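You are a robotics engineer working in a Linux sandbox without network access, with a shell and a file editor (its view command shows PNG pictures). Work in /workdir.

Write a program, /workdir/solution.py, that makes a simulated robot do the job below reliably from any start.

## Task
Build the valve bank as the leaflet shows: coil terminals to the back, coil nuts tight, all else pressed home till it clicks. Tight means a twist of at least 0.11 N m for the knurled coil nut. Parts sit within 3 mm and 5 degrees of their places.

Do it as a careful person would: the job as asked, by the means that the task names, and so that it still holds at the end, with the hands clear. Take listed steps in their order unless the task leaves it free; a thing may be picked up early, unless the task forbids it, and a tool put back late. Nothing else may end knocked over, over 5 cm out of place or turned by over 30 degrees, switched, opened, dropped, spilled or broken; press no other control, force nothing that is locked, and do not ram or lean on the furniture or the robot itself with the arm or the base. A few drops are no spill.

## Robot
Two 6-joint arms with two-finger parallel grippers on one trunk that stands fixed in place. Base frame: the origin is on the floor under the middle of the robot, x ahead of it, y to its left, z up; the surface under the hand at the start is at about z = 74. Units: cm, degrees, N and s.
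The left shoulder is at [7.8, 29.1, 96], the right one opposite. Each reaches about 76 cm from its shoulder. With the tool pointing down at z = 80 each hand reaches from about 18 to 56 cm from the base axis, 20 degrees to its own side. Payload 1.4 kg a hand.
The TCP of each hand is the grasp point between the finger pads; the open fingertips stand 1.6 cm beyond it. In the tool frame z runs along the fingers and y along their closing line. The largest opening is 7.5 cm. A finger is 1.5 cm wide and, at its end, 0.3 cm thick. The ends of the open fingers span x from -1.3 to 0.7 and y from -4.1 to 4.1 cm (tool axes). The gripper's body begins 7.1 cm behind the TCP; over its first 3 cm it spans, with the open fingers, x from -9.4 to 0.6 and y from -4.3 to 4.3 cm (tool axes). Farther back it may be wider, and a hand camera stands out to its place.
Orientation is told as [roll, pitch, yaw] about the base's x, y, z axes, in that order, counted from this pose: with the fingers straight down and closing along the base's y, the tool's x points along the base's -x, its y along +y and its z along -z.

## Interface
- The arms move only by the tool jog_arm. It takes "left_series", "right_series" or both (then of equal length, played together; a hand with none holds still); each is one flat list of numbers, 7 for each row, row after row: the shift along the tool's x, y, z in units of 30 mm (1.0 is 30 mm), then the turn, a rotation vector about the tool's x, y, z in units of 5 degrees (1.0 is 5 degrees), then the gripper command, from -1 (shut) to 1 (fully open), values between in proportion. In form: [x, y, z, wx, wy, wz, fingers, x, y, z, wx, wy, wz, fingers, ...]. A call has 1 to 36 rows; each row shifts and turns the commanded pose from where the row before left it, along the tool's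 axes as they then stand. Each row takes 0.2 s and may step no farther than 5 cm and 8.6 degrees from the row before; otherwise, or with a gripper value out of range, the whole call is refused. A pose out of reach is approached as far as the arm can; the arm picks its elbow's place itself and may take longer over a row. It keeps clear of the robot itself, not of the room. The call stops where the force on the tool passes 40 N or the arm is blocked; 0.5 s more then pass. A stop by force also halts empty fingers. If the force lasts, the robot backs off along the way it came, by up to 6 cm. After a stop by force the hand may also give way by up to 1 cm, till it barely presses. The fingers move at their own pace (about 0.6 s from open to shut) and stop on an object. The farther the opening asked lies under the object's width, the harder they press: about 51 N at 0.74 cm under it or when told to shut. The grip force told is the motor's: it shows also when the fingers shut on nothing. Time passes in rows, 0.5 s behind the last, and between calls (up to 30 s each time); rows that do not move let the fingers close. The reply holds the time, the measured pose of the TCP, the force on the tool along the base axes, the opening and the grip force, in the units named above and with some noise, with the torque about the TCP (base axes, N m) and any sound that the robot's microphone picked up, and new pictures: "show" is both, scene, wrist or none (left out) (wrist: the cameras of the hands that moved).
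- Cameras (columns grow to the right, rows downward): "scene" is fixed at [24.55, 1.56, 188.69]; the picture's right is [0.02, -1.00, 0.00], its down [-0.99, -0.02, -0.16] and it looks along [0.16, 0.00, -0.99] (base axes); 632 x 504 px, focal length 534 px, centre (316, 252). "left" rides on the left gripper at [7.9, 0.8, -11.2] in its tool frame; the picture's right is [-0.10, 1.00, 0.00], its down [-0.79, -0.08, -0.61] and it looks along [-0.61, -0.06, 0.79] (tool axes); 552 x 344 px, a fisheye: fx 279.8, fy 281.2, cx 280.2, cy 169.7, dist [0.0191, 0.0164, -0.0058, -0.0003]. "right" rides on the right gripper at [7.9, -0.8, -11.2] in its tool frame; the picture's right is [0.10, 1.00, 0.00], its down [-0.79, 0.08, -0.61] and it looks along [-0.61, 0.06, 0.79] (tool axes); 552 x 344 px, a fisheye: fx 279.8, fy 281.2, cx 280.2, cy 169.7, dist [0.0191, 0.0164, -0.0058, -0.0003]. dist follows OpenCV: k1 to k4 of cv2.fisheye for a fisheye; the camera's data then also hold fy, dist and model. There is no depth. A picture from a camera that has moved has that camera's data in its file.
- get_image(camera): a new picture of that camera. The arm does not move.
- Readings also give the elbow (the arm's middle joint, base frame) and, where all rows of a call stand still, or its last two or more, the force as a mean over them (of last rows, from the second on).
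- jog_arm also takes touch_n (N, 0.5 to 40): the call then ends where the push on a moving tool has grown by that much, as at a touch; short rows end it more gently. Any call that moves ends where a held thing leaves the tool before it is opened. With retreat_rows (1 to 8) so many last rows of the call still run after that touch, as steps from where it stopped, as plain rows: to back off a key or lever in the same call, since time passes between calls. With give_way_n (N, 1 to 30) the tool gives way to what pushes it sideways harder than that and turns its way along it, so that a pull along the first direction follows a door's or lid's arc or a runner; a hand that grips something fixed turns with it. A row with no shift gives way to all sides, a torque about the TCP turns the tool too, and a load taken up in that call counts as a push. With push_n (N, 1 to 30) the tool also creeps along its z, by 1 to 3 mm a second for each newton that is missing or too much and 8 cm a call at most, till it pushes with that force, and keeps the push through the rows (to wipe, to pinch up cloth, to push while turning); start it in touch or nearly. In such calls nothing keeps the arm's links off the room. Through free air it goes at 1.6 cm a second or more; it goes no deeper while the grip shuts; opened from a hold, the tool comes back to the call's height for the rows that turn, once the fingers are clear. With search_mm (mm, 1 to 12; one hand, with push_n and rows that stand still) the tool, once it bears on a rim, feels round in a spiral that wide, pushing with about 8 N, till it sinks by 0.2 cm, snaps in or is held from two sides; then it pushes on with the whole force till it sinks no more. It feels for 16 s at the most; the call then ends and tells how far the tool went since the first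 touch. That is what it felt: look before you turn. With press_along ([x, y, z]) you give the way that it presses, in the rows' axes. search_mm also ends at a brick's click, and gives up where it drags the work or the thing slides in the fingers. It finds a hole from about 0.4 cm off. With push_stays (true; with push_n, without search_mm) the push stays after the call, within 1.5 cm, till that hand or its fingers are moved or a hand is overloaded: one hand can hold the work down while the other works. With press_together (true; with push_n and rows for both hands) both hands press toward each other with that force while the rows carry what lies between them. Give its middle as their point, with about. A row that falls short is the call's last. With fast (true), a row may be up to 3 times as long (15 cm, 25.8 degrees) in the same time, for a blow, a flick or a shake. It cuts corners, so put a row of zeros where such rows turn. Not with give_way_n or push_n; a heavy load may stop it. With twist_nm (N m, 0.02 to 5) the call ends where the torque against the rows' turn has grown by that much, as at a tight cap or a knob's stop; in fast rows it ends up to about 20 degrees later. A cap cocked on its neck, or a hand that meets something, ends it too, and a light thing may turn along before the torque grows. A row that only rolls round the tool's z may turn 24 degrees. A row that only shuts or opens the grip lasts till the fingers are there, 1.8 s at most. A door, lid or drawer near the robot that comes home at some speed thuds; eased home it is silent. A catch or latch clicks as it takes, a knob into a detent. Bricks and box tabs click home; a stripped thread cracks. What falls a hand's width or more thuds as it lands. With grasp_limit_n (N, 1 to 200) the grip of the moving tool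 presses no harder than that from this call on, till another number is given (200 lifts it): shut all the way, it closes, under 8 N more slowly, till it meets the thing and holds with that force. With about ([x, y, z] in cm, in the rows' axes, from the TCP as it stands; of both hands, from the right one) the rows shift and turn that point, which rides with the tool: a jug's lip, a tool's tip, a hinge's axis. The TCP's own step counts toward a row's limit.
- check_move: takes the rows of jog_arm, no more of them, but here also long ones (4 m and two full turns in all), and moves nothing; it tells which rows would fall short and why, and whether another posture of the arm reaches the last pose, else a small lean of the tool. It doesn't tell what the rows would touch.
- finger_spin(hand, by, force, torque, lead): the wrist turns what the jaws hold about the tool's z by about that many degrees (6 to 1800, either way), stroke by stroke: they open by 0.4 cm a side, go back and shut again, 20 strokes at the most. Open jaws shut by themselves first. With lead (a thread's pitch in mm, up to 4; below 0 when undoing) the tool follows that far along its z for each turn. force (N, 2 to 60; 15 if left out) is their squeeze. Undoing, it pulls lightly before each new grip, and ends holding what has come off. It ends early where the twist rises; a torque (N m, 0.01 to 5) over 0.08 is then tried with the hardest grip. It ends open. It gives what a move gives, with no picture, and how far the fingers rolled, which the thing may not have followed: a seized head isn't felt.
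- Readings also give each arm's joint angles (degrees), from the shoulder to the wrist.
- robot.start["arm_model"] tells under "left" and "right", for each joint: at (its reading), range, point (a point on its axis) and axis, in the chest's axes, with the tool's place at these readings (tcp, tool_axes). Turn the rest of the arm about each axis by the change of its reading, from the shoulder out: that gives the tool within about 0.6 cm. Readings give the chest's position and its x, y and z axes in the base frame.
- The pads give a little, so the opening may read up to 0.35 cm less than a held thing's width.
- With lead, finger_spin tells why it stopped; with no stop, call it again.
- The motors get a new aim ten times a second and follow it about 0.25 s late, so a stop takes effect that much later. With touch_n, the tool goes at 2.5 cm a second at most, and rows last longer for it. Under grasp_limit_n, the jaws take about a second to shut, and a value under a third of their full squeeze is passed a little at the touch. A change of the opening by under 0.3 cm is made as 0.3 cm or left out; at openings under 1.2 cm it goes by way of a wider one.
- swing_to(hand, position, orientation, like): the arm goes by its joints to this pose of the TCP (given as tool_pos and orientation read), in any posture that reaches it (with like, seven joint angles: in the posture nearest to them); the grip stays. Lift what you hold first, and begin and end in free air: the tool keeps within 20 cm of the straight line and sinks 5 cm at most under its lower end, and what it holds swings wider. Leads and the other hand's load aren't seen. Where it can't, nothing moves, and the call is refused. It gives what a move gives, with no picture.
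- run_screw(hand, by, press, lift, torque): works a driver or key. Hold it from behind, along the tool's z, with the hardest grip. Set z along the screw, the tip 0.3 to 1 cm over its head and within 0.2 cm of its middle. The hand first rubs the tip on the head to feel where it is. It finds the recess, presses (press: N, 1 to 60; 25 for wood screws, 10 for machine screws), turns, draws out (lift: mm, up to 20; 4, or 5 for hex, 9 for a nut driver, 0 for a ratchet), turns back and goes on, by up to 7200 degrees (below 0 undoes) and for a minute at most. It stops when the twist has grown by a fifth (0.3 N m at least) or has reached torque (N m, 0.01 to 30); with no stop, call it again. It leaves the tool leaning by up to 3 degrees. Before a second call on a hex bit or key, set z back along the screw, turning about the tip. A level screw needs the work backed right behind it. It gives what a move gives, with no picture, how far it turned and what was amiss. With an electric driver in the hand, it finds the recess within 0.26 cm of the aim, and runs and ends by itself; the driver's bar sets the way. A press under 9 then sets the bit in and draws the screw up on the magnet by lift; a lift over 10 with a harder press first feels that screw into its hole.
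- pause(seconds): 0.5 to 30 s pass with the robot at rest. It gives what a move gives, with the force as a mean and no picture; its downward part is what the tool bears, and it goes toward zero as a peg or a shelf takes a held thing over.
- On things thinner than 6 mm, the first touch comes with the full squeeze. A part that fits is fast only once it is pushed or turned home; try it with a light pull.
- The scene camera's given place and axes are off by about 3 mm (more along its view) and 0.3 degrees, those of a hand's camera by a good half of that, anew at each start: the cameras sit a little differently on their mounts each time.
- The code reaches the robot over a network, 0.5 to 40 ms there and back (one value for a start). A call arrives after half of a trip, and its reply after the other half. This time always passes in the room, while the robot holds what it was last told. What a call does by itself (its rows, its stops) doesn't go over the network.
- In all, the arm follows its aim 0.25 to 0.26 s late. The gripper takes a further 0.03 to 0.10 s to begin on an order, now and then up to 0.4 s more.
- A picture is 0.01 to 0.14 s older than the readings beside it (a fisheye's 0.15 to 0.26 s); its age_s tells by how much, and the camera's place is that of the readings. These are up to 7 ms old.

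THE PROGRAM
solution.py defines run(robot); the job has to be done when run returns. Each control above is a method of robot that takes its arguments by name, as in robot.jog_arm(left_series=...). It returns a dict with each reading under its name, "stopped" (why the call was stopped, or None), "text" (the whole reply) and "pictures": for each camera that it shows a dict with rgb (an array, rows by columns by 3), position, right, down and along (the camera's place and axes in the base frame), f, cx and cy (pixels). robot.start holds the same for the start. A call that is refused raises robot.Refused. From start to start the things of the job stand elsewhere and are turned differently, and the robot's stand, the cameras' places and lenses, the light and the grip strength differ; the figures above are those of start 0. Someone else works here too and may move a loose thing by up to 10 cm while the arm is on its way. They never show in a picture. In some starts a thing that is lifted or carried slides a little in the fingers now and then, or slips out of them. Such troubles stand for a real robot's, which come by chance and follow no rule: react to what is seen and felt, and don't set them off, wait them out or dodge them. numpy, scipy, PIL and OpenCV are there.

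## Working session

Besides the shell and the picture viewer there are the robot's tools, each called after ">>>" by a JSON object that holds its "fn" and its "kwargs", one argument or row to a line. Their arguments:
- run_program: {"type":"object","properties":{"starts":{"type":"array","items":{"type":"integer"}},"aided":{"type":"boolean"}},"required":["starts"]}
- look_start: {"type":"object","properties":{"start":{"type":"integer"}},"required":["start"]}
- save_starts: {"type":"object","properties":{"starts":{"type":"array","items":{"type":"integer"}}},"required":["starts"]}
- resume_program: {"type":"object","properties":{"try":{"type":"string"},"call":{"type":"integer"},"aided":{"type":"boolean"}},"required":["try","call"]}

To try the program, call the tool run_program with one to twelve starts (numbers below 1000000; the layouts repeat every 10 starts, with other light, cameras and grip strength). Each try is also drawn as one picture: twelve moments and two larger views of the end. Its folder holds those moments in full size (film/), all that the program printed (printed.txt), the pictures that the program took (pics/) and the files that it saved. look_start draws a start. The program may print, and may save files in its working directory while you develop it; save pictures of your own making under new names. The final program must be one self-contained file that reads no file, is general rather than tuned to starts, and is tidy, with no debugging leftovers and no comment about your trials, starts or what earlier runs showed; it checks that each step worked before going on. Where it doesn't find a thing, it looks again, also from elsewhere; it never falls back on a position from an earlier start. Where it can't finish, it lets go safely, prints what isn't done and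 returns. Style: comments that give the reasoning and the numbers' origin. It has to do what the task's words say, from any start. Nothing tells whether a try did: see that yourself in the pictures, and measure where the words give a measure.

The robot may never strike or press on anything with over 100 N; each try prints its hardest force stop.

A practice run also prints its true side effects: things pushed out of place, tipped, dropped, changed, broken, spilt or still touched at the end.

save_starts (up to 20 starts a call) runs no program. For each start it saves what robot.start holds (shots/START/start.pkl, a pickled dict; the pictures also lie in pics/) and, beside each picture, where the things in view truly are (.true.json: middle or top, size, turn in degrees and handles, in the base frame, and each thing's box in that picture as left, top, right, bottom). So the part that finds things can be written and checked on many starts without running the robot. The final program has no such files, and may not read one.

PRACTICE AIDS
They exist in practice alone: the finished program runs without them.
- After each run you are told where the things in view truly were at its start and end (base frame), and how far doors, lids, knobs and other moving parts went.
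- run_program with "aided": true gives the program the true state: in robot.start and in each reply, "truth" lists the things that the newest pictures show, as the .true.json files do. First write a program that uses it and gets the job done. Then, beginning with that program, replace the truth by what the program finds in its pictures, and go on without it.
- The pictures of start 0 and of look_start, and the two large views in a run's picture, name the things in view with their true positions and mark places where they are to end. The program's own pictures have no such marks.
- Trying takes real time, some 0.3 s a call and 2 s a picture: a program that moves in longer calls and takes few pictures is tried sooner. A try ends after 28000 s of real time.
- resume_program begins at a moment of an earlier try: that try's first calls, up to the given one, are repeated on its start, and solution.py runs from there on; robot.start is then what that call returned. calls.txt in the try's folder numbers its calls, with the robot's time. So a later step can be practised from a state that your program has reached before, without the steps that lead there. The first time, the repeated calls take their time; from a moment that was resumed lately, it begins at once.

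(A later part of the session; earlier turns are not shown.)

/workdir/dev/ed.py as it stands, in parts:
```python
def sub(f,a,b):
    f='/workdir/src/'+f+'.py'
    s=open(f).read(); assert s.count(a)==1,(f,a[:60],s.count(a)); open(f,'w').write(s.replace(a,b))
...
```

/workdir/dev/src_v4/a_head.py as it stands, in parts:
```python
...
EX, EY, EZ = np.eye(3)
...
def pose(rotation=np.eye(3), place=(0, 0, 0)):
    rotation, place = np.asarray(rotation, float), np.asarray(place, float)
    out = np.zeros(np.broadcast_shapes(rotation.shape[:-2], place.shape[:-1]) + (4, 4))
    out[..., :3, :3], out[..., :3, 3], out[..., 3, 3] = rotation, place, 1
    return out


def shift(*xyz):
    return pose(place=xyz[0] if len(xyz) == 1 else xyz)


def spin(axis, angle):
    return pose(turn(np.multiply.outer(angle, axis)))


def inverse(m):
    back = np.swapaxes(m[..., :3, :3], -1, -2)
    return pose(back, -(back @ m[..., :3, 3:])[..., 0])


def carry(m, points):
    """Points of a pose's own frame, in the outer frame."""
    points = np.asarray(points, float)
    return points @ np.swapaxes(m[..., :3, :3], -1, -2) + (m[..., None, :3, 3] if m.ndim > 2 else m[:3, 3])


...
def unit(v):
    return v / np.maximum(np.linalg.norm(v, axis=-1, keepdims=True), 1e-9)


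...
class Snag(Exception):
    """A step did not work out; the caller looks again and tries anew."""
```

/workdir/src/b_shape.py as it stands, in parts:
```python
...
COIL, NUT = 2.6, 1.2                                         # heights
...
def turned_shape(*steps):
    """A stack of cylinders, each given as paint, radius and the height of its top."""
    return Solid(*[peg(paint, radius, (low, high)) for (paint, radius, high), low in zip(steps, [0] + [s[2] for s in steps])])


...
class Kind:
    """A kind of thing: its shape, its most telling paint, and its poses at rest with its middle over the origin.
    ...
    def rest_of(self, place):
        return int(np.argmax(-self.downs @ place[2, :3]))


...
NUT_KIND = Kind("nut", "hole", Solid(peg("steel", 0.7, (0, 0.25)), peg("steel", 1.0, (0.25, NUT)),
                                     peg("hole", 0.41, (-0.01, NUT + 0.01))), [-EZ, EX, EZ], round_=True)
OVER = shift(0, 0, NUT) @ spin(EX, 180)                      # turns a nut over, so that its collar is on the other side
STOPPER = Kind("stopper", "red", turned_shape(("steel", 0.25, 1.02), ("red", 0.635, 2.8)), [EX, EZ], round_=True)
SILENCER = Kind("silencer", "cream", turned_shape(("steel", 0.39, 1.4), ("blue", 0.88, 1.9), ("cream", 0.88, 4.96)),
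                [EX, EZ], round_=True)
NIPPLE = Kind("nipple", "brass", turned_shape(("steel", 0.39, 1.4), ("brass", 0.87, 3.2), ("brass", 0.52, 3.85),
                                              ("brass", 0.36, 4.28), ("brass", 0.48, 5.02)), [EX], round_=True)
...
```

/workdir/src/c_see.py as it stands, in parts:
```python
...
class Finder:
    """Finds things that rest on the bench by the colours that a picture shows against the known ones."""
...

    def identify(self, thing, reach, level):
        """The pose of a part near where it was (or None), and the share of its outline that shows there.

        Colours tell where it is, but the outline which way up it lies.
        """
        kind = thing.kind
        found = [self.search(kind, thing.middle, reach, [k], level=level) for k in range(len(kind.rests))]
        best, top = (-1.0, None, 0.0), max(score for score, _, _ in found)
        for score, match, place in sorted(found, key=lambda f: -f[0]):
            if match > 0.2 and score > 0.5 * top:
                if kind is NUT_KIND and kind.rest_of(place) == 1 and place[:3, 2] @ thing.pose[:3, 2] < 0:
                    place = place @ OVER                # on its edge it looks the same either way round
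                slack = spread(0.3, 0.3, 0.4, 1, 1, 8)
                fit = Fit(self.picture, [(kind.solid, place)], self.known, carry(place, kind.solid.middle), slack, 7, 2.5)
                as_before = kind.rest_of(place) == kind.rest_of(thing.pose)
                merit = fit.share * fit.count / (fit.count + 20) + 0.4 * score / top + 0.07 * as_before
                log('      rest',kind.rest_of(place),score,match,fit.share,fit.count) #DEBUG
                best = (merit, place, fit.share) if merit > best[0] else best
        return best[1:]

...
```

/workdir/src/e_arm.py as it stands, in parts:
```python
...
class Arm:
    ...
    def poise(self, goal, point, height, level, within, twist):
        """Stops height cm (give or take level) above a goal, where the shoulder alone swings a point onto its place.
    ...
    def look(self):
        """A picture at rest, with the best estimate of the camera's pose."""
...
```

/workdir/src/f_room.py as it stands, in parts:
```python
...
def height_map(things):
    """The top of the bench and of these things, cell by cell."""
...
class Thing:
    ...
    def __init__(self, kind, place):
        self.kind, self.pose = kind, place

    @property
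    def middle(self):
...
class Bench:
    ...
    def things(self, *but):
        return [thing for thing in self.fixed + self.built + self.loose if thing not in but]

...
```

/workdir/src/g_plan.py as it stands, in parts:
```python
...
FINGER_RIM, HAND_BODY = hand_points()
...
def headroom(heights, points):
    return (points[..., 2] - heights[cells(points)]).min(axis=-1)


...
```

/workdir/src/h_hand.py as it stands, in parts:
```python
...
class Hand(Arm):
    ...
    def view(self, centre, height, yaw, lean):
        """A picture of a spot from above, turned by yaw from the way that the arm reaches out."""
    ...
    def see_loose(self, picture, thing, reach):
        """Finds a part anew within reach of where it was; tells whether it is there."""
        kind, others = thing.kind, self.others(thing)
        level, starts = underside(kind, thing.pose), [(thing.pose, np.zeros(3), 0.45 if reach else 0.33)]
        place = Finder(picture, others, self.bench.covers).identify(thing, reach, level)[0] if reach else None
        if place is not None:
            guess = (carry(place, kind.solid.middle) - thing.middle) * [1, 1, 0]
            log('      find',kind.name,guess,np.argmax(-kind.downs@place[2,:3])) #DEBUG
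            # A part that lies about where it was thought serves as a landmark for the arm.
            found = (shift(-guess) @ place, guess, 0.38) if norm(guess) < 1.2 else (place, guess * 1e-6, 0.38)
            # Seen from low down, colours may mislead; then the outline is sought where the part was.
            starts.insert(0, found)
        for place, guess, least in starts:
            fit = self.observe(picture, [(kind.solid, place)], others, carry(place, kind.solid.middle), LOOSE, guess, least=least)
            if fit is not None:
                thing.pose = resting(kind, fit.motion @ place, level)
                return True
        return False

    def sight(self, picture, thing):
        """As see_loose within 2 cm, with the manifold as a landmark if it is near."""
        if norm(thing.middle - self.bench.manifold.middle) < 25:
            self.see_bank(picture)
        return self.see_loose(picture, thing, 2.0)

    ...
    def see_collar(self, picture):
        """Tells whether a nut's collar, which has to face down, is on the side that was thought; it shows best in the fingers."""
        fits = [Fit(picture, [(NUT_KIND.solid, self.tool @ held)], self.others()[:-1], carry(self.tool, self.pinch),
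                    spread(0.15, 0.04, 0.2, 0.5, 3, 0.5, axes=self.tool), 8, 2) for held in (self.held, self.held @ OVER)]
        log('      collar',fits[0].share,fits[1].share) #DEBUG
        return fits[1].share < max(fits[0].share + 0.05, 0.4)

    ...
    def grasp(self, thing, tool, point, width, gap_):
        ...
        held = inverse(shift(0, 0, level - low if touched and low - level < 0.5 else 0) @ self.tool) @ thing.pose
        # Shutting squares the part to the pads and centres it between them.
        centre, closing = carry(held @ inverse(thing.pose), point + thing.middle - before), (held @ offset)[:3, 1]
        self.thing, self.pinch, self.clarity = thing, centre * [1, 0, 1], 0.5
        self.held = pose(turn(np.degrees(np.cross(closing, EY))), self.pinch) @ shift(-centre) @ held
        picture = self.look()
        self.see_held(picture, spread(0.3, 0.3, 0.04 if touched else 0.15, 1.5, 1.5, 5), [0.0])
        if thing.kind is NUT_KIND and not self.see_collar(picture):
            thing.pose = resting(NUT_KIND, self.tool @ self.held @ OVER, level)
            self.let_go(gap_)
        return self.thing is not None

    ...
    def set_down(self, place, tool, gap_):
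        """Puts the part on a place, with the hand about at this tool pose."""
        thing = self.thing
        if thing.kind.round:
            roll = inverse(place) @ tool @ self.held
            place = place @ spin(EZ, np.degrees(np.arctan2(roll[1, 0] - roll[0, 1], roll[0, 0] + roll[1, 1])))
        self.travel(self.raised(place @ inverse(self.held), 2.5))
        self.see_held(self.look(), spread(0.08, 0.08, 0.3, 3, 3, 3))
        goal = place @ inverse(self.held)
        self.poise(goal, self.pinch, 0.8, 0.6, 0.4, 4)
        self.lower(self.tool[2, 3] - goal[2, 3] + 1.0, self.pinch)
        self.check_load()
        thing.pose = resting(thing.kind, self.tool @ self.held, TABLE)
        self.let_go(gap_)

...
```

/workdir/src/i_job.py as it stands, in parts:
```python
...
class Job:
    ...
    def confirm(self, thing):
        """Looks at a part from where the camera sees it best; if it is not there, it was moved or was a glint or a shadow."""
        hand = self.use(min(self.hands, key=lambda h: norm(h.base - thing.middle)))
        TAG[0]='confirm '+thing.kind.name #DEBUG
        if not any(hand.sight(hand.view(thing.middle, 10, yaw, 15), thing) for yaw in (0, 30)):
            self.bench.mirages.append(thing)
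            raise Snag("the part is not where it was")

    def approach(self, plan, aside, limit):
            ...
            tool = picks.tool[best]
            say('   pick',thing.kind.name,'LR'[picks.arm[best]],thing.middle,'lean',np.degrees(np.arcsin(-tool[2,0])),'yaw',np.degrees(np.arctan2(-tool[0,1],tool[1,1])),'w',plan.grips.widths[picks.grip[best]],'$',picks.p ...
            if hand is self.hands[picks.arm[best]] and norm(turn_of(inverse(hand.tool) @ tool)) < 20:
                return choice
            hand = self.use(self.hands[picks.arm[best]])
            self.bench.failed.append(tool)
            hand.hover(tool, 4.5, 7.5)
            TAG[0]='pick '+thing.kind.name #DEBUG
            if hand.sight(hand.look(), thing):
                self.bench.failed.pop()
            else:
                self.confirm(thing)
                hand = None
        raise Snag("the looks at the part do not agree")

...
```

View /workdir/v/m.png

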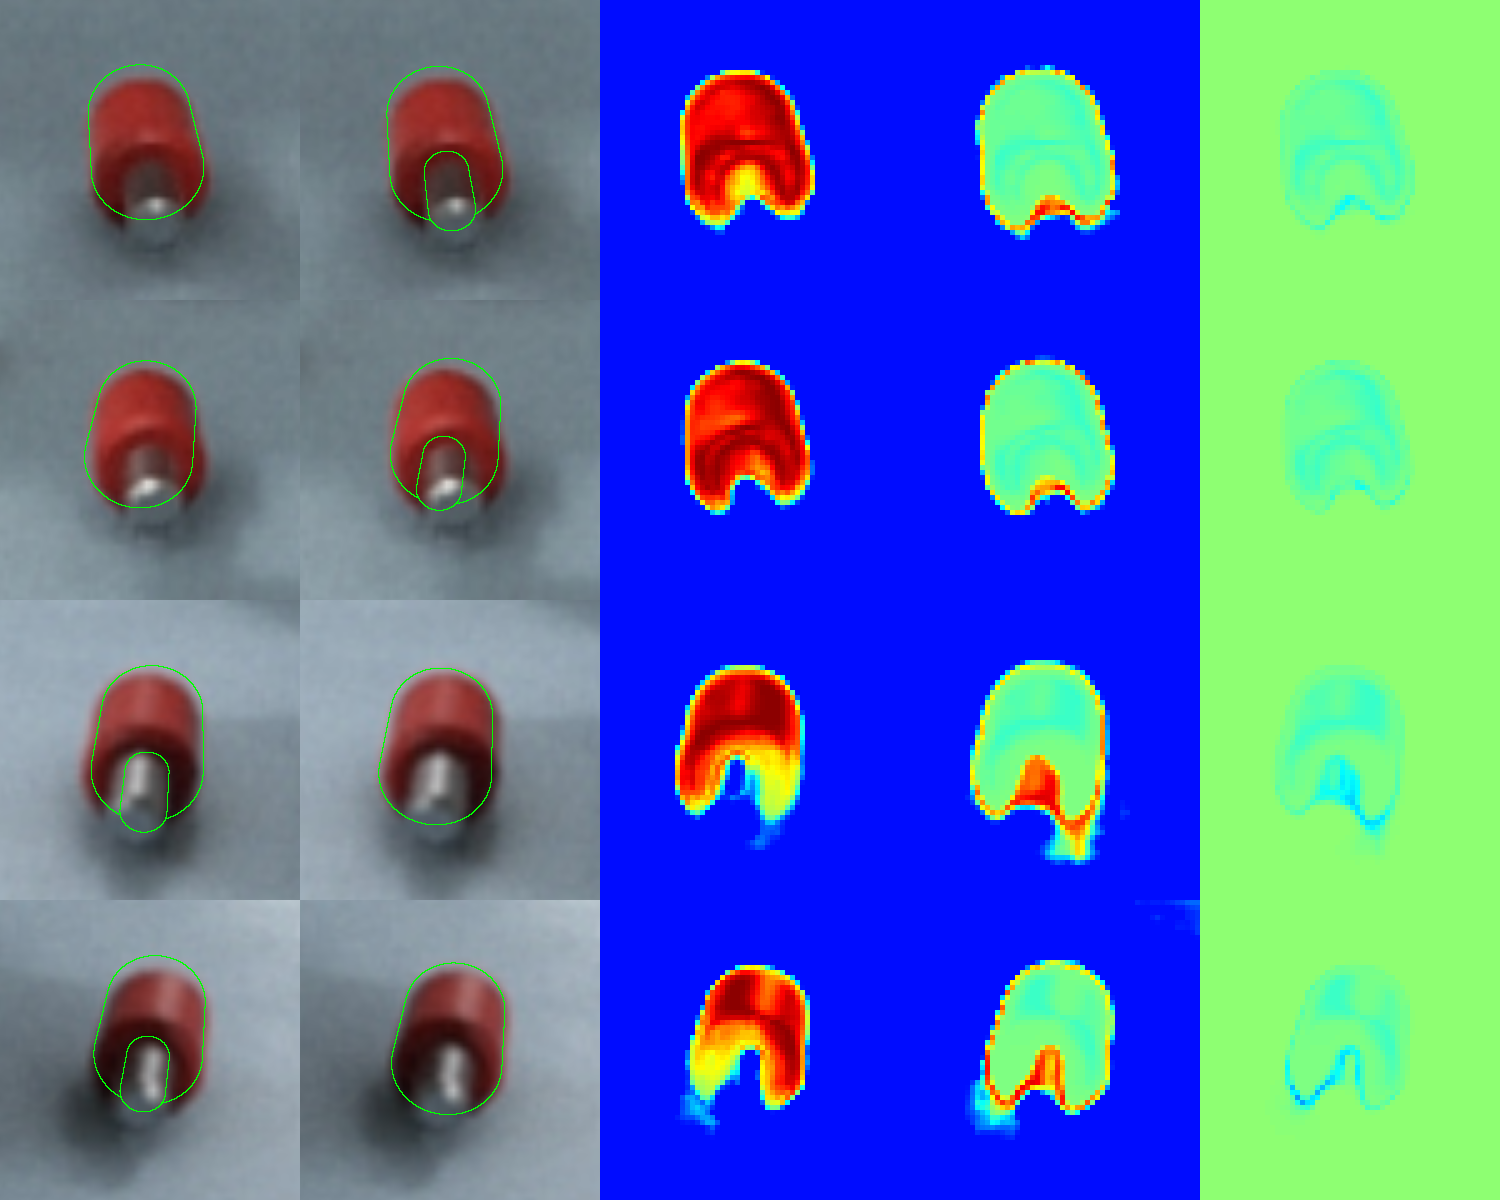

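```bash
cd /workdir/dev; cp o1.pkl o1_stopper.pkl; (K=nipple python3 o1.py 027 028 | cut -c1-110 | head -70; K=silencer python3 o1.py 027 028 | cut -c1-110 | head -50) 2>&1
```

```text
027_start4 244 dir 112 s 18.5/10.8 sh 0.64(159)/0.42(143) cap-to-cam 0.57 [ 29. -52.]
027_start4 248 dir 105 s 16.9/7.3 sh 0.63(113)/0.24(114) cap-to-cam -0.03 [ 35. -21.]
027_start5 7 dir 165 s 16.0/10.5 sh 0.64(161)/0.38(160) cap-to-cam 0.74 [ 60. -12.]
027_start5 218 dir -120 s 17.4/6.4 sh 0.76(108)/0.48(108) cap-to-cam -0.02 [ 42. -37.]
027_start6 265 dir -112 s 21.3/13.2 sh 0.72(150)/0.41(150) cap-to-cam 0.86 [ 62. -18.]
027_start6 269 dir 120 s 16.8/8.2 sh 0.69(110)/0.37(113) cap-to-cam -0.04 [ 36. -14.]
027_start8 481 dir -75 s 20.0/9.5 sh 0.73(132)/0.28(148) cap-to-cam -0.57 [ 33. -56.]
027_start8 485 dir 90 s 19.1/5.8 sh 0.69(109)/0.32(113) cap-to-cam -0.03 [ 35. -14.]
028_start0 286 dir -45 s 15.6/7.4 sh 0.51(110)/0.20(114) cap-to-cam -0.02 [ 42. -26.]
028_start1 17 dir -22 s 19.6/13.9 sh 0.85(120)/0.46(131) cap-to-cam -0.87 [ 72. -36.]
028_start1 348 dir 105 s 16.8/6.0 sh 0.63(109)/0.43(108) cap-to-cam -0.01 [ 34. -19.]
028_start7 300 dir -8 s 18.2/8.9 sh 0.57(109)/0.20(107) cap-to-cam -0.03 [ 33. -41.]
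028_start8 535 dir -75 s 18.3/10.9 sh 0.61(141)/0.29(161) cap-to-cam -0.57 [ 33. -56.]
028_start8 539 dir 90 s 19.4/6.9 sh 0.66(112)/0.38(113) cap-to-cam -0.03 [ 35. -14.]
027_start4 7 dir 22 s 17.9/-2.3 sh 0.58(180)/0.52(142) cap-to-cam -0.78 [61. -4.]
027_start4 218 dir 90 s 30.6/5.1 sh 0.61(132)/0.42(126) cap-to-cam -0.01 [35. -9.]
027_start4 231 dir 128 s 28.8/6.6 sh 0.60(164)/0.34(193) cap-to-cam 0.78 [ 32. -31.]
027_start5 198 dir 75 s 27.2/7.0 sh 0.62(135)/0.21(130) cap-to-cam -0.02 [ 28. -31.]
027_start5 205 dir -135 s 24.4/6.6 sh 0.59(125)/0.48(123) cap-to-cam 0.01 [ 53. -54.]
027_start6 203 dir 98 s 22.7/0.4 sh 0.63(146)/0.35(149) cap-to-cam 0.44 [ 62. -32.]
027_start6 204 dir 105 s 19.4/-1.7 sh 0.58(133)/0.22(186) cap-to-cam 0.85 [ 62. -32.]
027_start6 205 dir 105 s 24.8/1.3 sh 0.60(149)/0.19(153) cap-to-cam 0.47 [ 62. -32.]
027_start6 206 dir 105 s 20.8/1.0 sh 0.57(140)/0.20(181) cap-to-cam 0.83 [ 62. -32.]
027_start6 207 dir 105 s 23.8/0.1 sh 0.63(149)/0.22(158) cap-to-cam 0.46 [ 62. -32.]
027_start6 209 dir 98 s 23.2/1.0 sh 0.58(146)/0.25(150) cap-to-cam 0.44 [ 62. -32.]
027_start6 210 dir 105 s 21.2/0.1 sh 0.60(146)/0.24(189) cap-to-cam 0.84 [ 62. -32.]
027_start6 211 dir 105 s 23.5/0.9 sh 0.62(149)/0.34(153) cap-to-cam 0.47 [ 62. -32.]
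027_start6 212 dir 105 s 23.7/1.2 sh 0.56(142)/0.23(180) cap-to-cam 0.86 [ 62. -32.]
027_start6 213 dir 105 s 21.5/-0.5 sh 0.61(151)/0.35(148) cap-to-cam 0.46 [ 62. -32.]
027_start6 215 dir 105 s 20.7/-0.4 sh 0.59(145)/0.34(149) cap-to-cam 0.46 [ 62. -32.]
027_start6 216 dir 105 s 24.0/1.1 sh 0.57(140)/0.22(180) cap-to-cam 0.85 [ 62. -32.]
027_start6 217 dir 105 s 22.7/1.3 sh 0.59(151)/0.30(154) cap-to-cam 0.47 [ 62. -32.]
027_start6 218 dir 98 s 22.1/0.2 sh 0.60(144)/0.24(190) cap-to-cam 0.85 [ 62. -32.]
027_start6 219 dir 105 s 23.0/0.7 sh 0.58(151)/0.29(153) cap-to-cam 0.47 [ 62. -32.]
027_start6 221 dir 105 s 23.0/1.4 sh 0.60(153)/0.33(152) cap-to-cam 0.48 [ 62. -32.]
027_start6 222 dir 105 s 22.2/-0.2 sh 0.46(135)/0.26(195) cap-to-cam 0.85 [ 62. -32.]
027_start6 223 dir 105 s 23.8/1.0 sh 0.62(151)/0.21(158) cap-to-cam 0.46 [ 62. -32.]
027_start6 224 dir 105 s 24.0/0.6 sh 0.48(136)/0.23(168) cap-to-cam 0.86 [ 62. -32.]
027_start6 225 dir 105 s 23.7/2.6 sh 0.61(151)/0.34(153) cap-to-cam 0.48 [ 62. -32.]
027_start6 227 dir 105 s 24.6/1.7 sh 0.60(150)/0.17(153) cap-to-cam 0.47 [ 62. -32.]
027_start6 228 dir 105 s 24.1/0.1 sh 0.60(136)/0.22(193) cap-to-cam 0.84 [ 62. -32.]
027_start6 229 dir 105 s 22.3/1.5 sh 0.55(149)/0.18(152) cap-to-cam 0.47 [ 62. -32.]
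027_start6 230 dir 105 s 22.5/-0.4 sh 0.53(139)/0.21(173) cap-to-cam 0.84 [ 62. -32.]
027_start6 231 dir 105 s 23.4/2.4 sh 0.61(148)/0.33(155) cap-to-cam 0.49 [ 62. -32.]
027_start6 233 dir 105 s 23.5/2.4 sh 0.59(151)/0.18(159) cap-to-cam 0.48 [ 62. -32.]
027_start6 234 dir 105 s 24.1/-0.5 sh 0.56(128)/0.24(185) cap-to-cam 0.88 [ 62. -32.]
027_start6 235 dir 105 s 21.4/1.5 sh 0.58(150)/0.30(154) cap-to-cam 0.49 [ 62. -32.]
027_start6 236 dir 98 s 23.9/-0.7 sh 0.51(144)/0.24(192) cap-to-cam 0.84 [ 62. -32.]
027_start6 237 dir 105 s 24.1/2.1 sh 0.62(151)/0.35(154) cap-to-cam 0.49 [ 62. -32.]
027_start6 239 dir 105 s 21.7/2.3 sh 0.61(153)/0.17(158) cap-to-cam 0.49 [ 62. -32.]
027_start6 240 dir 105 s 25.1/1.1 sh 0.46(127)/0.19(160) cap-to-cam 0.87 [ 62. -32.]
027_start6 241 dir 105 s 25.7/1.2 sh 0.54(154)/0.29(158) cap-to-cam 0.45 [ 62. -32.]
027_start6 242 dir 105 s 21.4/-0.2 sh 0.57(137)/0.23(186) cap-to-cam 0.85 [ 62. -32.]
027_start6 243 dir 105 s 23.0/2.4 sh 0.61(151)/0.34(154) cap-to-cam 0.48 [ 62. -32.]
027_start6 245 dir 105 s 22.1/1.9 sh 0.58(148)/0.17(160) cap-to-cam 0.48 [ 62. -32.]
027_start6 246 dir 105 s 20.4/-1.9 sh 0.54(136)/0.20(168) cap-to-cam 0.86 [ 62. -32.]
027_start6 253 dir 112 s 30.7/7.6 sh 0.67(100)/0.25(148) cap-to-cam 0.93 [ 45. -45.]
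027_start8 450 dir 15 s 19.3/-2.1 sh 0.65(170)/0.57(145) cap-to-cam -0.67 [ 38. -23.]
027_start8 454 dir 90 s 30.6/3.7 sh 0.65(132)/0.48(126) cap-to-cam -0.01 [ 35. -14.]
027_start8 464 dir 15 s 23.9/-0.1 sh 0.60(163)/0.33(150) cap-to-cam -0.54 [ 39. -56.]
027_start8 468 dir 90 s 30.8/4.2 sh 0.68(129)/0.52(126) cap-to-cam -0.01 [ 35. -14.]
028_start0 249 dir 38 s 12.1/-4.9 sh 0.50(177)/0.45(153) cap-to-cam -0.74 [ 63. -26.]
028_start0 253 dir 90 s 30.5/3.6 sh 0.64(133)/0.49(130) cap-to-cam -0.01 [ 35. -14.]
028_start0 262 dir -83 s 16.4/-6.0 sh 0.58(154)/0.18(146) cap-to-cam 0.46 [ 61. -38.]
```

```bash
cd /workdir; cat dev/ed.py; PYTHONPATH=dev python3 - <<'E'
from ed import *
sub('b_shape','''OVER = shift(0, 0, NUT) @ spin(EX, 180)                      # turns a nut over, so that its collar is on the other side
STOPPER = Kind("stopper", "red", turned_shape(("steel", 0.25, 1.02), ("red", 0.635, 2.8)), [EX, EZ], round_=True)
''','''STOPPER = Kind("stopper", "red", turned_shape(("steel", 0.25, 1.02), ("red", 0.635, 2.8)), [EX, EZ], round_=True)
# These turn a nut or a stopper over on the spot, so that its collar or stem is on the other side.
OVER = {NUT_KIND: shift(0, 0, NUT) @ spin(EX, 180), STOPPER: shift(0, 0, 1.02 + 2.8) @ spin(EX, 180)}
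''')
sub('c_see','''    def identify(self, thing, reach, level):''','''    def two_faced(self, kind, place):
        """Whether a lying part looks the same either way round from here.

        A nut always does; a stopper does if seen along its axis, when its stem hides behind the cap or mirrors it.
        """
        end_on = abs(place[:3, 2] @ unit(self.eye - place[:3, 3])) > 0.65
        return abs(place[2, 2]) < 0.1 and (kind is NUT_KIND or kind is STOPPER and end_on)

    def identify(self, thing, reach, level):''')
sub('c_see','''                if kind is NUT_KIND and kind.rest_of(place) == 1 and place[:3, 2] @ thing.pose[:3, 2] < 0:
                    place = place @ OVER                # on its edge it looks the same either way round
''','''                if self.two_faced(kind, place) and place[:3, 2] @ thing.pose[:3, 2] < 0:
                    place = place @ OVER[kind]
''')
sub('f_room','''        self.kind, self.pose = kind, place
''','''        self.kind, self.pose = kind, place
        self.vague = kind is STOPPER            # whether a close look has yet to show where its stem points
''')
sub('h_hand','''        place = Finder(picture, others, self.bench.covers).identify(thing, reach, level)[0] if reach else None
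        if place is not None:
''','''        finder = Finder(picture, others, self.bench.covers)
        place = finder.identify(thing, reach, level)[0] if reach else None
        if place is not None:
            if kind is STOPPER:
                thing.vague = finder.two_faced(kind, place) and (thing.vague or place[:3, 2] @ thing.pose[:3, 2] < 0.7)
''')
sub('h_hand','self.held @ OVER)]','self.held @ OVER[NUT_KIND])]')
sub('h_hand','self.tool @ self.held @ OVER, level)','self.tool @ self.held @ OVER[NUT_KIND], level)')
sub('i_job','''        if not any(hand.sight(hand.view(thing.middle, 10, yaw, 15), thing) for yaw in (0, 30)):
            self.bench.mirages.append(thing)
            raise Snag("the part is not where it was")
''','''        seen = False
        for yaw in (0, 40, -40):
            seen |= hand.sight(hand.view(thing.middle, 10, yaw, 15), thing)
            if not thing.vague if seen else yaw:
                break
        if not seen:
            self.bench.mirages.append(thing)
            raise Snag("the part is not where it was")
        thing.vague = False
''')
sub('i_job','''            if hand.sight(hand.look(), thing):
                self.bench.failed.pop()
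            else:
                self.confirm(thing)
                hand = None
''','''            seen = hand.sight(hand.look(), thing)
            if seen:
                self.bench.failed.pop()
            if thing.vague or not seen:
                self.confirm(thing)
                hand = None
''')
E
grep -n "OVER" src/*.py dev/*.py | head -20
```

```text
def sub(f,a,b):
    f='/workdir/src/'+f+'.py'
    s=open(f).read(); assert s.count(a)==1,(f,a[:60],s.count(a)); open(f,'w').write(s.replace(a,b))
def between(f,a,b,new):
    f='/workdir/src/'+f+'.py'
    s=open(f).read(); i=s.index(a); j=s.index(b,i) if b else len(s); open(f,'w').write(s[:i]+new+s[j:])
src/b_shape.py:183:OVER = {NUT_KIND: shift(0, 0, NUT) @ spin(EX, 180), STOPPER: shift(0, 0, 1.02 + 2.8) @ spin(EX, 180)}
src/c_see.py:276:                    place = place @ OVER[kind]
src/h_hand.py:211:                    spread(0.15, 0.04, 0.2, 0.5, 3, 0.5, axes=self.tool), 8, 2) for held in (self.held, self.held @ OVER[NUT_KIND])]
src/h_hand.py:258:            thing.pose = resting(NUT_KIND, self.tool @ self.held @ OVER[NUT_KIND], level)
```

```bash
cd /workdir; grep -n -i "stopped\|halted\|force" runs/028_start1/log.txt | grep -v "press\|stroke" | head -20; grep -n "!!" runs/028_start0/log.txt | grep -v "heard\|twist\|torque" | head -10; cat dev/lg.sh
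```

```text
550:   !! ['heard: snap', 'stopped in row 2 (left hand): the arm was blocked; the commanded pose is now the measured one']
1052:   !! ['stopped in row 2 (left hand): the arm was blocked; the commanded pose is now the measured one']
1334:   !! ['stopped in row 12 (left hand): the torque grew by the amount asked; the commanded pose is now the measured one']
1342:   !! ['stopped in row 4 (left hand): the torque grew by the amount asked; the commanded pose is now the measured one']
1600:   !! ['stopped in row 6 (left hand): the torque grew by the amount asked; the commanded pose is now the measured one']
1610:   !! ['stopped in row 3 (left hand): the torque grew by the amount asked; the commanded pose is now the measured one']
1922:   !! ['stopped in row 7 (right hand): the torque grew by the amount asked; the commanded pose is now the measured one']
1932:   !! ['stopped in row 4 (right hand): the torque grew by the amount asked; the commanded pose is now the measured one']
2176:   !! ['stopped in row 5 (right hand): the torque grew by the amount asked; the commanded pose is now the measured one']
2188:   !! ['stopped in row 3 (right hand): the torque grew by the amount asked; the commanded pose is now the measured one']
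2411:   !! ['stopped in row 10 (right hand): the force on the tool passed its limit at 47 N (the readings are from after the stop); the commanded pose is now the measured one']
2412:SNAG stopper in the yellow valve Snag('the arm was stopped') ['place', 'fetch', 'set_down', 'poise']
2818:   !! ['stopped in row 3 (right hand): the arm was blocked (hand on something outside); the commanded pose is now the measured one']
2848:   !! ['stopped in row 8 (right hand): the arm was blocked (hand on something outside); the commanded pose is now the measured one']
2880:   !! ['stopped in row 9 (right hand): the arm was blocked (hand on something outside); the commanded pose is now the measured one']
2910:   !! ['stopped in row 7 (right hand): the arm was blocked (hand on something outside); the commanded pose is now the measured one']
2942:   !! ['stopped in row 2 (right hand): the arm was blocked (hand on something outside); the commanded pose is now the measured one']
2973:   !! ['stopped in row 2 (right hand): the arm was blocked (hand on something outside); the commanded pose is now the measured one']
3001:   !! ['stopped in row 2 (right hand): the arm was blocked (hand on something outside); the commanded pose is now the measured one']
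3035:   !! ['stopped in row 6 (right hand): the arm was blocked (hand on something outside); the commanded pose is now the measured one']
#!/bin/bash
# lg.sh RUN 'from' 'to' [grep -v pattern]
sed -n "/===== $2/,/===== ${3:-zzz}/p" /workdir/runs/$1/log.txt | grep -v "${4:-poise\|pulse\|obs \|held \|look \|found \|fitted\|press [0-9]}" | sed 's/; the commanded pose is now the measured one//; s/  */ /g' | cut -c1-${W:-190}
```

```bash
cd /workdir; PYTHONPATH=dev python3 - <<'E'
from ed import *
sub('i_job','if not thing.vague if seen else yaw:','if seen and not thing.vague:')
E
sed -n 2385,2413p runs/028_start1/log.txt | cut -c1-200; grep -n "passed its limit" runs/028_start*/log.txt | cut -c1-200
```

```text
      obs 1 1.6 reach 18 share 0.76 89 [ 0.18  0.31 -0.02  0.02 -0.1  -0.19]
   pick stopper R [35.97  0.14 74.63] lean 50.0 yaw 59.81 w 1.27 $ 2.58 10.9 True False
    look 237 pick stopper 3566.8
      obs 1 20.7 reach 7 share 0.86 364 [-0.05  0.08  0.08  0.04 -0.06  0.04]
      rest 0 17.52 3.27 0.62 67
      find stopper [-0.18 -0.37  0.  ] 0
      obs 1 1.6 reach 18 share 0.58 89 [-0.19 -0.29 -0.04 -0.   -0.13  1.01]
   pick stopper R [35.78 -0.14 74.63] lean 50.0 yaw 60.99 w 1.27 $ 2.48 32.33 False False
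    look 238 pick stopper 3570.8
      obs 1 1.6 reach 21 share 0.63 100 [-0.08  0.06 -0.01 -0.03  0.01  0.53]
      poise -0.17 [-0.36  0.08  0.   -0.37  0.38  0.14] [ 0.07 -0.08 -0.3   0.5   0.28 -0.33]
      poise 0.56 [ 0.05  0.3   0.    0.48 -0.65  0.08] [-0.03  1.25 -0.3  -1.24  0.29 -0.39]
      pulse [-1.19  0.57 -0.  ] [ 0.   -0.05 -0.01 -1.47  0.55  0.02] [1.45 1.57 0.81 0.7  0.92 1.69]
      poise 1.03 [-0.05 -0.02  0.   -0.38 -0.21 -0.33] [-0.06 -0.08 -0.31  0.46  0.29 -0.34]
      lower 0.63 0.87 [-0.1   0.65  0.01 -0.01  0.02  0.01] [-1.39  1.12]
      poise 0.62 [-0.07  0.05  0.   -0.37 -0.2  -0.31] [-0.05 -0.05 -0.32  0.17  0.23 -0.25]
      lower 1.51 2.09 [-0.17  1.06 -0.01 -0.21  0.36  0.08] [-1.39  1.12]
      touch True 0.12 0.11
    grasp stopper width 1.15 1.27 57.3 [-0.16  0.07 -0.03 -0.72 -0.25 -0.23]
    look 239 pick stopper 3580.3
      held 0 0.0 0.39 71 [ 0.05  0.06  0.01 -0.15  0.08  0.04]
    look 240 put 3585.3
      held 0 0.0 0.2 63 [ 0.    0.    0.24 -0.13  0.08  0.01]
      held 0 0.6 0.36 73 [ 0.01 -0.   -0.07 -0.73  0.43  0.02]
      held 12 0.6 0.53 76 [  0.01   0.03   0.26 -11.16   6.64   0.01]
      poise 2.34 [ 0.79  0.98  0.   13.69 -9.28  0.54] [ 0.14 -0.05 -0.28  0.38  0.09 -0.18]
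   !! ['stopped in row 10 (right hand): the force on the tool passed its limit at 47 N (the readings are from after the stop); the commanded pose is now the measured one']
SNAG stopper in the yellow valve Snag('the arm was stopped') ['place', 'fetch', 'set_down', 'poise']
    look 241 put 3600.4
runs/028_start0/log.txt:2529:   !! ['heard: snap', 'stopped in row 2 (left hand): the force on the tool passed its limit at 40 N (the readings are from after the stop); the commanded pose is now the m
runs/028_start0/log.txt:2530:      press 15 [49.74 12.73 80.28] [0.8, -0.7, 0.8] 0.0 heard: snap stopped in row 2 (left hand): the force on the tool passed its limit at 40 N (the readings are from aft
runs/028_start1/log.txt:2411:   !! ['stopped in row 10 (right hand): the force on the tool passed its limit at 47 N (the readings are from after the stop); the commanded pose is now the measured one']
```

```bash
cd /workdir; PYTHONPATH=dev python3 - <<'E'
from ed import *
sub('h_hand','''        goal = place @ inverse(self.held)
        self.poise(goal, self.pinch, 0.8, 0.6, 0.4, 4)
''','''        goal = place @ inverse(self.held)
        if headroom(height_map(self.bench.things(thing)), carry(goal, HAND_BODY)) < 0.1:
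            raise Snag("the part has swung in the fingers")
        self.poise(goal, self.pinch, 0.8, 0.6, 0.4, 4)
''')
E
W=200 dev/lg.sh 028_start7 'stopper in the yellow' 'back silencer' 'pulse\|obs \|held \|look \|found \|fitted\|rest \|find ' | sed -n '/pressed/,$p' | head -120
```

```text
 pressed stopper in the yellow valve True False [ -0.06 0.03 0.12 -0.44 0.75 -44.59]
 off stopper in the yellow valve [-0.01 -0.01 0.06 0.57 -0.39 0. ] [([45.8, -17.0, 80.9], 138.0, 0)]
 tap right 0.0 lean 10.0 yaw -0.0
 poise 2.3 [-0.2 -0.32 0. -0.66 1.28 -0.38] [-0.06 -0.19 -0.18 0.01 -0. -0.38]
 poise 2.3 [-0.03 0.01 0. 0.39 1.02 -0.7 ] [-0.08 -0.21 -0.17 0.07 0.15 -0.12]
 lower 1.7 2.38 [ 0.13 2.56 0.2 -0.23 -0.01 0.05] [-1.84 1.37]
 poise 0.55 [ 0.09 -0.09 0. 0.33 0.99 -0.86] [-0.05 -0.17 -0.07 -0.1 -0.08 -0.33]
 poise 0.56 [-0.03 0.05 0. 0.82 1.33 -0.77] [-0.03 -0.2 -0.23 0.06 0.24 -0.37]
 lower 2.05 2.91 [-0.05 2.29 0.19 -0.12 0.06 -0.07] [-1.84 1.37]
 press 5 [ 45.1 -17.08 82.2 ] [0.2, 0.1, 6.0] 0.0 
 press 10 [ 45.11 -17.14 82.15] [0.6, 1.0, 11.7] 0.0 
 press 15 [ 45.04 -17.06 82.09] [0.2, 0.7, 17.4] 0.0 
 press 20 [ 44.9 -17.11 81.93] [0.6, 0.4, 22.3] 0.0 
 press 120 [ 44.94 -17.07 81.98] [1.0, 0.3, 22.3] 0.0 
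 press 24 [ 44.87 -17.11 81.87] [1.6, 0.6, 26.2] 0.0 
 press 124 [ 44.86 -17.08 81.84] [1.1, 0.1, 26.9] 0.0 
 press 28 [ 44.74 -17.16 81.47] [1.2, 0.7, 28.5] 0.0 
 press 128 [ 44.75 -17.16 81.47] [1.3, 0.6, 29.5] 0.0 
 off stopper in the yellow valve [-0.03 -0.01 0.2 0.4 -0.58 0. ] [([45.8, -17.0, 80.8], 138.0, 0)]
 tap right 0.0 lean 10.0 yaw 30.0
 poise 2.14 [-0.54 0.25 0. -0.29 1.7 -0.59] [ 0.08 -0.23 -0.2 -0.03 0.03 -0.13]
 poise 2.11 [-0.06 0.01 0. -1.17 0.52 -0.4 ] [ 0.03 -0.24 -0.16 0.13 -0.03 -0.46]
 lower 1.51 2.12 [ 0.01 1.96 0.21 -0.19 0.07 0. ] [-1.82 1.37]
 poise 0.76 [ 0.02 0.02 0. -1.24 0.47 -0.4 ] [ 0.02 -0.17 -0.08 -0.11 -0.03 -0.35]
 lower 2.26 3.21 [ 0.05 2.74 0.21 -0.21 0.02 0.02] [-1.82 1.37]
 press 5 [ 44.9 -16.97 82.04] [0.1, -0.5, 6.6] 0.0 
 press 10 [ 44.93 -16.95 82.05] [2.5, -0.4, 10.9] 0.0 
 press 15 [ 44.93 -16.85 82.04] [0.7, 1.0, 16.5] 0.0 
 press 20 [ 44.94 -16.91 82.02] [-0.2, -0.1, 22.1] 0.0 
 press 120 [ 44.84 -16.89 81.97] [0.2, 0.9, 22.7] 0.0 
 press 24 [ 44.7 -16.95 81.79] [0.0, -0.1, 25.8] 0.0 
 press 124 [ 44.69 -16.96 81.7 ] [-0.3, -0.7, 27.9] 0.0 
 press 28 [ 44.62 -16.91 81.46] [-0.2, -0.1, 29.4] 0.0 
 press 128 [ 44.67 -16.92 81.47] [1.5, 0.7, 30.9] 0.0 
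 off stopper in the yellow valve [ 0.01 0.01 0.06 -0.29 0.79 -0. ] [([45.8, -17.0, 80.8], 137.0, 0)]
 tap right 0.0 lean 10.0 yaw 60.0
 poise 2.76 [-1.03 -0.04 0. -0.35 2.18 -0.77] [ 0.1 -0.29 -0.24 0.09 0.06 -0.16]
 poise 0.5 [ 0.09 0.13 0. 0.14 -0.1 0.32] [ 0.2 1.25 -1.17 0.95 0.19 0.64]
 poise 0.56 [-0.02 0.11 0. -0. 0.04 0.26] [ 0.07 -0.19 -0.08 -0.2 0.13 -0.26]
 poise 0.57 [ 0. 0.04 0. -0.25 -0.05 0.23] [ 0. -0.21 -0.17 -0.03 0.03 -0.37]
 lower 2.06 2.93 [-0.09 2.51 0.2 -0.22 0.04 -0.07] [-1.78 1.36]
 press 5 [ 44.94 -17.17 82.05] [-0.9, -1.0, 5.7] 0.0 
 press 10 [ 44.93 -17.11 82.03] [-1.3, -1.0, 12.2] 0.0 
 press 15 [ 45.01 -17.07 82.03] [3.2, 0.2, 18.1] 0.0 
 !! ['heard: snap']
 press 20 [ 44.97 -17.12 81.96] [1.4, -0.6, 22.5] 0.0 heard: snap 
 off stopper in the yellow valve [-0.01 -0.01 0.32 0.52 -0.22 -0. ] [([45.8, -17.0, 80.8], 137.0, 0)]
===== stopper in the orange valve 1450.9 3096.1 1820
 later silencer [ 58.98 -29.06 74.88] 1.69
 later stopper [ 63.42 -41.66 74.63] 9.94
 pick stopper R [ 63.42 -41.66 74.63] lean 30.0 yaw -29.64 w 2.8 $ 0.44 36.65 False False
 pick stopper R [ 63.27 -41.71 74.63] lean 30.0 yaw -27.64 w 2.8 $ 0.44 36.65 False False
 poise 0.35 [-0.14 -0.03 0. 0.45 -0.19 -0.93] [-0.08 -0.07 -0.28 0.2 0. -0.16]
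 poise 0.78 [-0.14 -0.04 0. 0.44 -0.15 -0.96] [-0.08 1.73 -0.4 -0.7 -0.02 -0.14]
 poise 0.89 [-0.09 0. 0. 0.65 -0.32 -0.65] [-0.06 -0.09 -0.07 0.11 0.1 -0.23]
 lower 1.82 1.82 [ 0.01 1.47 0.13 -0.15 0.01 -0.02] [-1.79 1.48]
 touch True 0.14 -0.38
 grasp stopper width 2.73 2.8 54.1 [ 0.1 -0.22 0.45 0.52 -0.8 -0.72]
 poise 2.72 [ 1.05 0.61 0. 2.1 -2.53 -1.24] [-0.01 -0.05 -0.16 0.31 0.08 -0.29]
 poise 0.59 [ 0.08 -0.17 0. -0.07 -0.1 -0.04] [-0.5 1.05 0.77 -1.26 -0.04 0.66]
 lower 1.64 2.54 [ 0.08 0.61 -0.61 0.47 0.03 -0.02] [-1.79 1.4 ]
 pick stopper R [36.15 -6.41 74.63] lean 50.0 yaw -29.91 w 1.27 $ 2.48 10.8 True False
 pick stopper R [35.8 -5.72 74.63] lean 10.0 yaw -29.6 w 1.27 $ 0.0 27.58 False False
 pick stopper R [36.35 -6.04 74.63] lean 40.0 yaw -30.84 w 1.27 $ 1.0 11.89 True False
 pick stopper R [35.73 -5.72 74.63] lean 30.0 yaw -28.64 w 1.27 $ 0.44 30.46 False False
 poise 0.12 [ 0.16 -0.13 0. 0.36 0.23 -0.78] [-0.08 -0.2 -0.03 -0.14 -0.49 0.14]
 poise 0.45 [ 0.32 -0.03 0. 0.55 0.02 -0.76] [-0.15 1.2 -0.17 -0.76 -0.49 0.05]
 poise 0.62 [-0. -0.09 0. 0.48 0.93 -0.39] [-0.02 -0.11 -0.15 0.07 -0.06 -0.37]
 lower 1.54 2.33 [ 0.06 1.18 0.04 -0.08 0.15 -0. ] [-1.72 1.31]
 touch True 0.14 0.11
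 grasp stopper width 1.15 1.27 53.6 [ 0.1 -0.2 0.02 0.44 0.87 -0.52]
 poise 2.61 [ 0.89 0.49 0. 2.4 0.09 -1.26] [-0.06 -0.14 -0.07 -0.14 0.12 -0.3 ]
 poise 0.76 [-0.13 -0.13 0. 0.15 0.34 -0.08] [-0.45 0.98 -0.29 -1.37 1.23 -0.4 ]
 lower 1.78 2.18 [ 0.11 0.9 -0.09 0.21 0.1 -0.03] [-1.72 1.27]
 pick stopper R [35.98 7.33 74.63] lean 50.0 yaw -29.78 w 1.27 $ 2.48 10.8 True False
 pick stopper R [36.15 7.34 74.63] lean 10.0 yaw 149.56 w 1.27 $ 0.0 27.39 False False
 pick stopper R [35.45 7.64 74.63] lean 10.0 yaw 150.53 w 1.27 $ 0.0 27.39 False False
 poise 0.19 [-0.53 0.35 0. -0.07 0.26 0.39] [ 0.08 -0.09 -0.26 0.22 0.12 -0.25]
 poise 0.17 [-0.22 0.3 0. -0.49 -0.85 0.28] [ 0.1 -0.19 -0.22 -0.2 -0.15 -0.22]
 poise 0.58 [-0.11 0.25 0. -0.49 -0.84 0.19] [-0.01 1.43 -0.37 -0.57 -0.13 -0.23]
 poise 0.69 [-0.13 -0.01 0. -1.19 -0.96 -0.07] [ 0.02 -0.06 -0.2 0.26 0.17 -0.19]
 lower 1.5 1.81 [-0.05 0.82 -0.07 0.13 0.08 -0.05] [-1.68 1.32]
 touch True 0.02 0.17
 grasp stopper width 1.18 1.27 54.1 [-0.27 0.04 -0.2 -1.3 -0.93 0.18]
 poise 2.4 [ 1.54 0.67 0. 2.01 -3.38 -0.12] [-0.09 -0.13 -0.13 0.12 0.11 -0.28]
 poise 0.58 [ 0.04 -0.1 0. -0.24 0.15 -0.09] [-0.44 1.12 -0.42 -0.81 0.74 -0.3 ]
 lower 1.6 3.04 [ 0.19 1.84 -0.18 0.13 -0.02 0.09] [-1.68 1.29]
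 pick stopper R [ 35.75 -20.72 74.63] lean 50.0 yaw 90.19 w 1.27 $ 2.48 10.8 True False
 pick stopper R [ 35.78 -20.93 74.63] lean 50.0 yaw 90.22 w 1.27 $ 2.48 10.8 True False
 poise -0.21 [-0.05 -0.06 0. 0.44 0.26 -0.21] [-0.09 -0.09 -0.21 0.44 0.1 -0.38]
 poise 0.4 [ 0.37 -0.1 0. 0.36 -0.72 -0.16] [-0.07 1.18 -0.28 -0.52 0.1 -0.42]
 poise 0.41 [ 0. -0.07 0. 0.61 0.27 -0.22] [-0.09 -0.02 -0.25 0.25 -0.02 -0.38]
 lower 1.33 2.77 [-0.22 1.94 -0.5 0.52 0.7 -0.1 ] [-1.63 1.26]
 touch True 0.12 -0.03
 grasp stopper width 1.15 1.27 54.0 [ 0.12 -0.09 0.1 -0.2 -0.69 0.18]
 poise 2.2 [-0.18 -0.5 0. -0.55 0.34 -0.33] [-0.09 -0.04 -0.23 0.21 -0.06 -0.34]
 poise 1.9 [ 0.14 -0.13 0. 0.93 0.09 -1.03] [-0. -0.17 -0.25 0.03 0.36 -0.23]
 poise 1.8 [ 0.02 -0.02 0. 1.3 0.48 -1.04] [ 0.01 -0.19 -0.22 0.16 -0.07 -0.28]
 lower 1.25 1.95 [ 0.03 1.58 0.11 -0.2 0.04 0.04] [-1.63 1.26]
 poise 0.86 [ 0.05 -0.06 0. 1.28 0.49 -1.11] [-0.03 -0.09 -0.16 0.09 0.06 -0.32]
 poise 0.84 [ 0.08 -0.06 0. 1.41 0.43 -1.1 ] [-0.04 -0.16 -0.29 0.09 -0.06 -0.3 ]
 poise 0.8 [ 0.01 -0.03 0. 1.57 0.59 -1.05] [-0. -0.16 -0.24 0.19 -0.04 -0.3 ]
 poise 0.83 [-0.08 -0.04 0. 1.43 0.4 -0.95] [-0.01 -0.2 -0.21 0.14 -0.01 -0.33]
 poise 0.8 [-0. -0.02 0. 1.59 0.3 -1.12] [-0.05 -0.2 -0.22 0.2 0.07 -0.33]
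 poise 0.77 [-0.02 -0.04 0. 1.54 0.33 -1.09] [-0.03 -0.18 -0.26 0.24 0.02 -0.35]
 entry 2 [ 0.34 0.01 0.76 -1.71 -1.47 1.03]
 lower 1.99 3.14 [-0.03 1.96 0.11 -0.16 0.16 0.01] [-1.63 1.26]
 press 4 [ 45.4 -21.75 79.69] [0.9, 0.8, 3.5] 1.15 
 press 8 [ 45.43 -21.75 79.12] [0.2, 1.5, 8.2] 1.15 
 pressed stopper in the orange valve True False [ -0.04 0.08 -0.07 -1.68 1.23 106.38]
 off stopper in the orange valve [ 0.02 0. 0.07 -0.2 0.61 0. ] [([45.8, -21.8, 80.9], -50.0, 0)]
 tap right 0.0 lean 10.0 yaw -0.0
 poise 2.47 [-0.39 -0. 0. -0.21 1.5 -0.75] [ 0.1 -0.24 -0.33 0.3 0.04 -0.14]
 poise 2.43 [ 0.05 0.08 0. -0.27 0.52 -0.76] [ 0.11 -0.19 -0.28 0.1 -0.02 -0.27]
 lower 1.83 2.67 [ 0.11 2.5 0.18 -0.22 -0.01 -0.01] [-1.68 1.26]
 poise 0.79 [ 0.15 0.06 0. -0.26 0.49 -0.82] [ 0.03 -0.14 -0.14 0.06 0.04 -0.36]
 poise 0.81 [-0.02 0.02 0. -0.34 0.87 -0.84] [-0.01 -0.18 -0.24 0.22 0.09 -0.33]
 lower 2.3 3.37 [ 0.05 2.78 0.18 -0.04 0.04 0.01] [-1.68 1.26]
 press 5 [ 44.99 -21.67 82.16] [-0.1, 0.3, 5.7] 0.0 
 press 10 [ 45.01 -21.72 82.14] [0.1, -0.4, 11.2] 0.0 
```

```bash
cd /workdir; grep -n "pop\|crack\|thud" runs/028_start*/log.txt | cut -c1-150 | head -20; cat dev/tr.py; python3 dev/tr.py 028_start8 green | tail -20; python3 dev/st.py 028_start8 | fold -w 230
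```

```text
# tr.py RUN_startN word : changes of the true pose of things whose name holds word, look by look
import sys,pickle,numpy as np
R=pickle.load(open(f'/workdir/runs/{sys.argv[1]}/rec.pkl','rb')); seen=[]
for i,r in enumerate(R):
    T=r.get('truth'); T=T['things'] if isinstance(T,dict) else T
    for x in T or []:
        if sys.argv[2] in x['name'] and x['centre'][2]<(float(sys.argv[3]) if len(sys.argv)>3 else 80):
            v=np.r_[x['centre'],x['tilt']/30]
            if all(np.abs(v-s).max()>0.45 for s in seen): seen.append(v); print(i,r['tag'][:14],x['centre'],x['yaw'],x['tilt'])
0 survey [45.8, 34.8, 75.1] 166.0 90
38 put [39.3, 27.4, 77.3] 165.0 90
39 pick green val [39.7, 27.2, 75.1] 130.0 90
45 put [28.3, 4.4, 78.8] 60.0 1
46 pick green val [29.1, 3.9, 77.0] 60.0 0
## 028_start8
pre: | blue: blk L30 drag drag drag drag L40 R10! | green: L0 L50 <fingers missed> L-30 R20s! | yellow: L50 R20s! | orange: L20 <slipped out of> L0 L-40 R20s! | plate: L0 R10! | coil blue: L-10 R20+ | coil green: L0 R20+ | coil ye
llow: R20sxsx+ | coil orange: L0 R10+ | nut blue: R20+(14) | nut green: R20+(12) | nut yellow: R40 L50 L-30+(12) | nut orange: R10+(12) | stopper yellow: R45 R30 R10 R30 R10 R30 <slipped out of> L10 R30 R10 R30 R10 R30 <no grip su
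its > L10 R30 R10 R30 R10 R30 <no grip suits > L10 R30 R10 R30 R10 R30 <no grip suits > L10 R30 R10 R30 R10 R30 <no grip suits > L10 <slipped out of> R40s+tttttttt <is not on its > <no hand can ta> | stopper orange: drag <is not w
here i> R30 R10 R30 R10 R30 R10 <no grip suits > R50+t | back silencer: R20 R-30+t | front silencer: R10 R-30+t | gauge: R20+t | nipple: R10 R-30+t drag R10 R40 R40 R40 R40 R40+t
```

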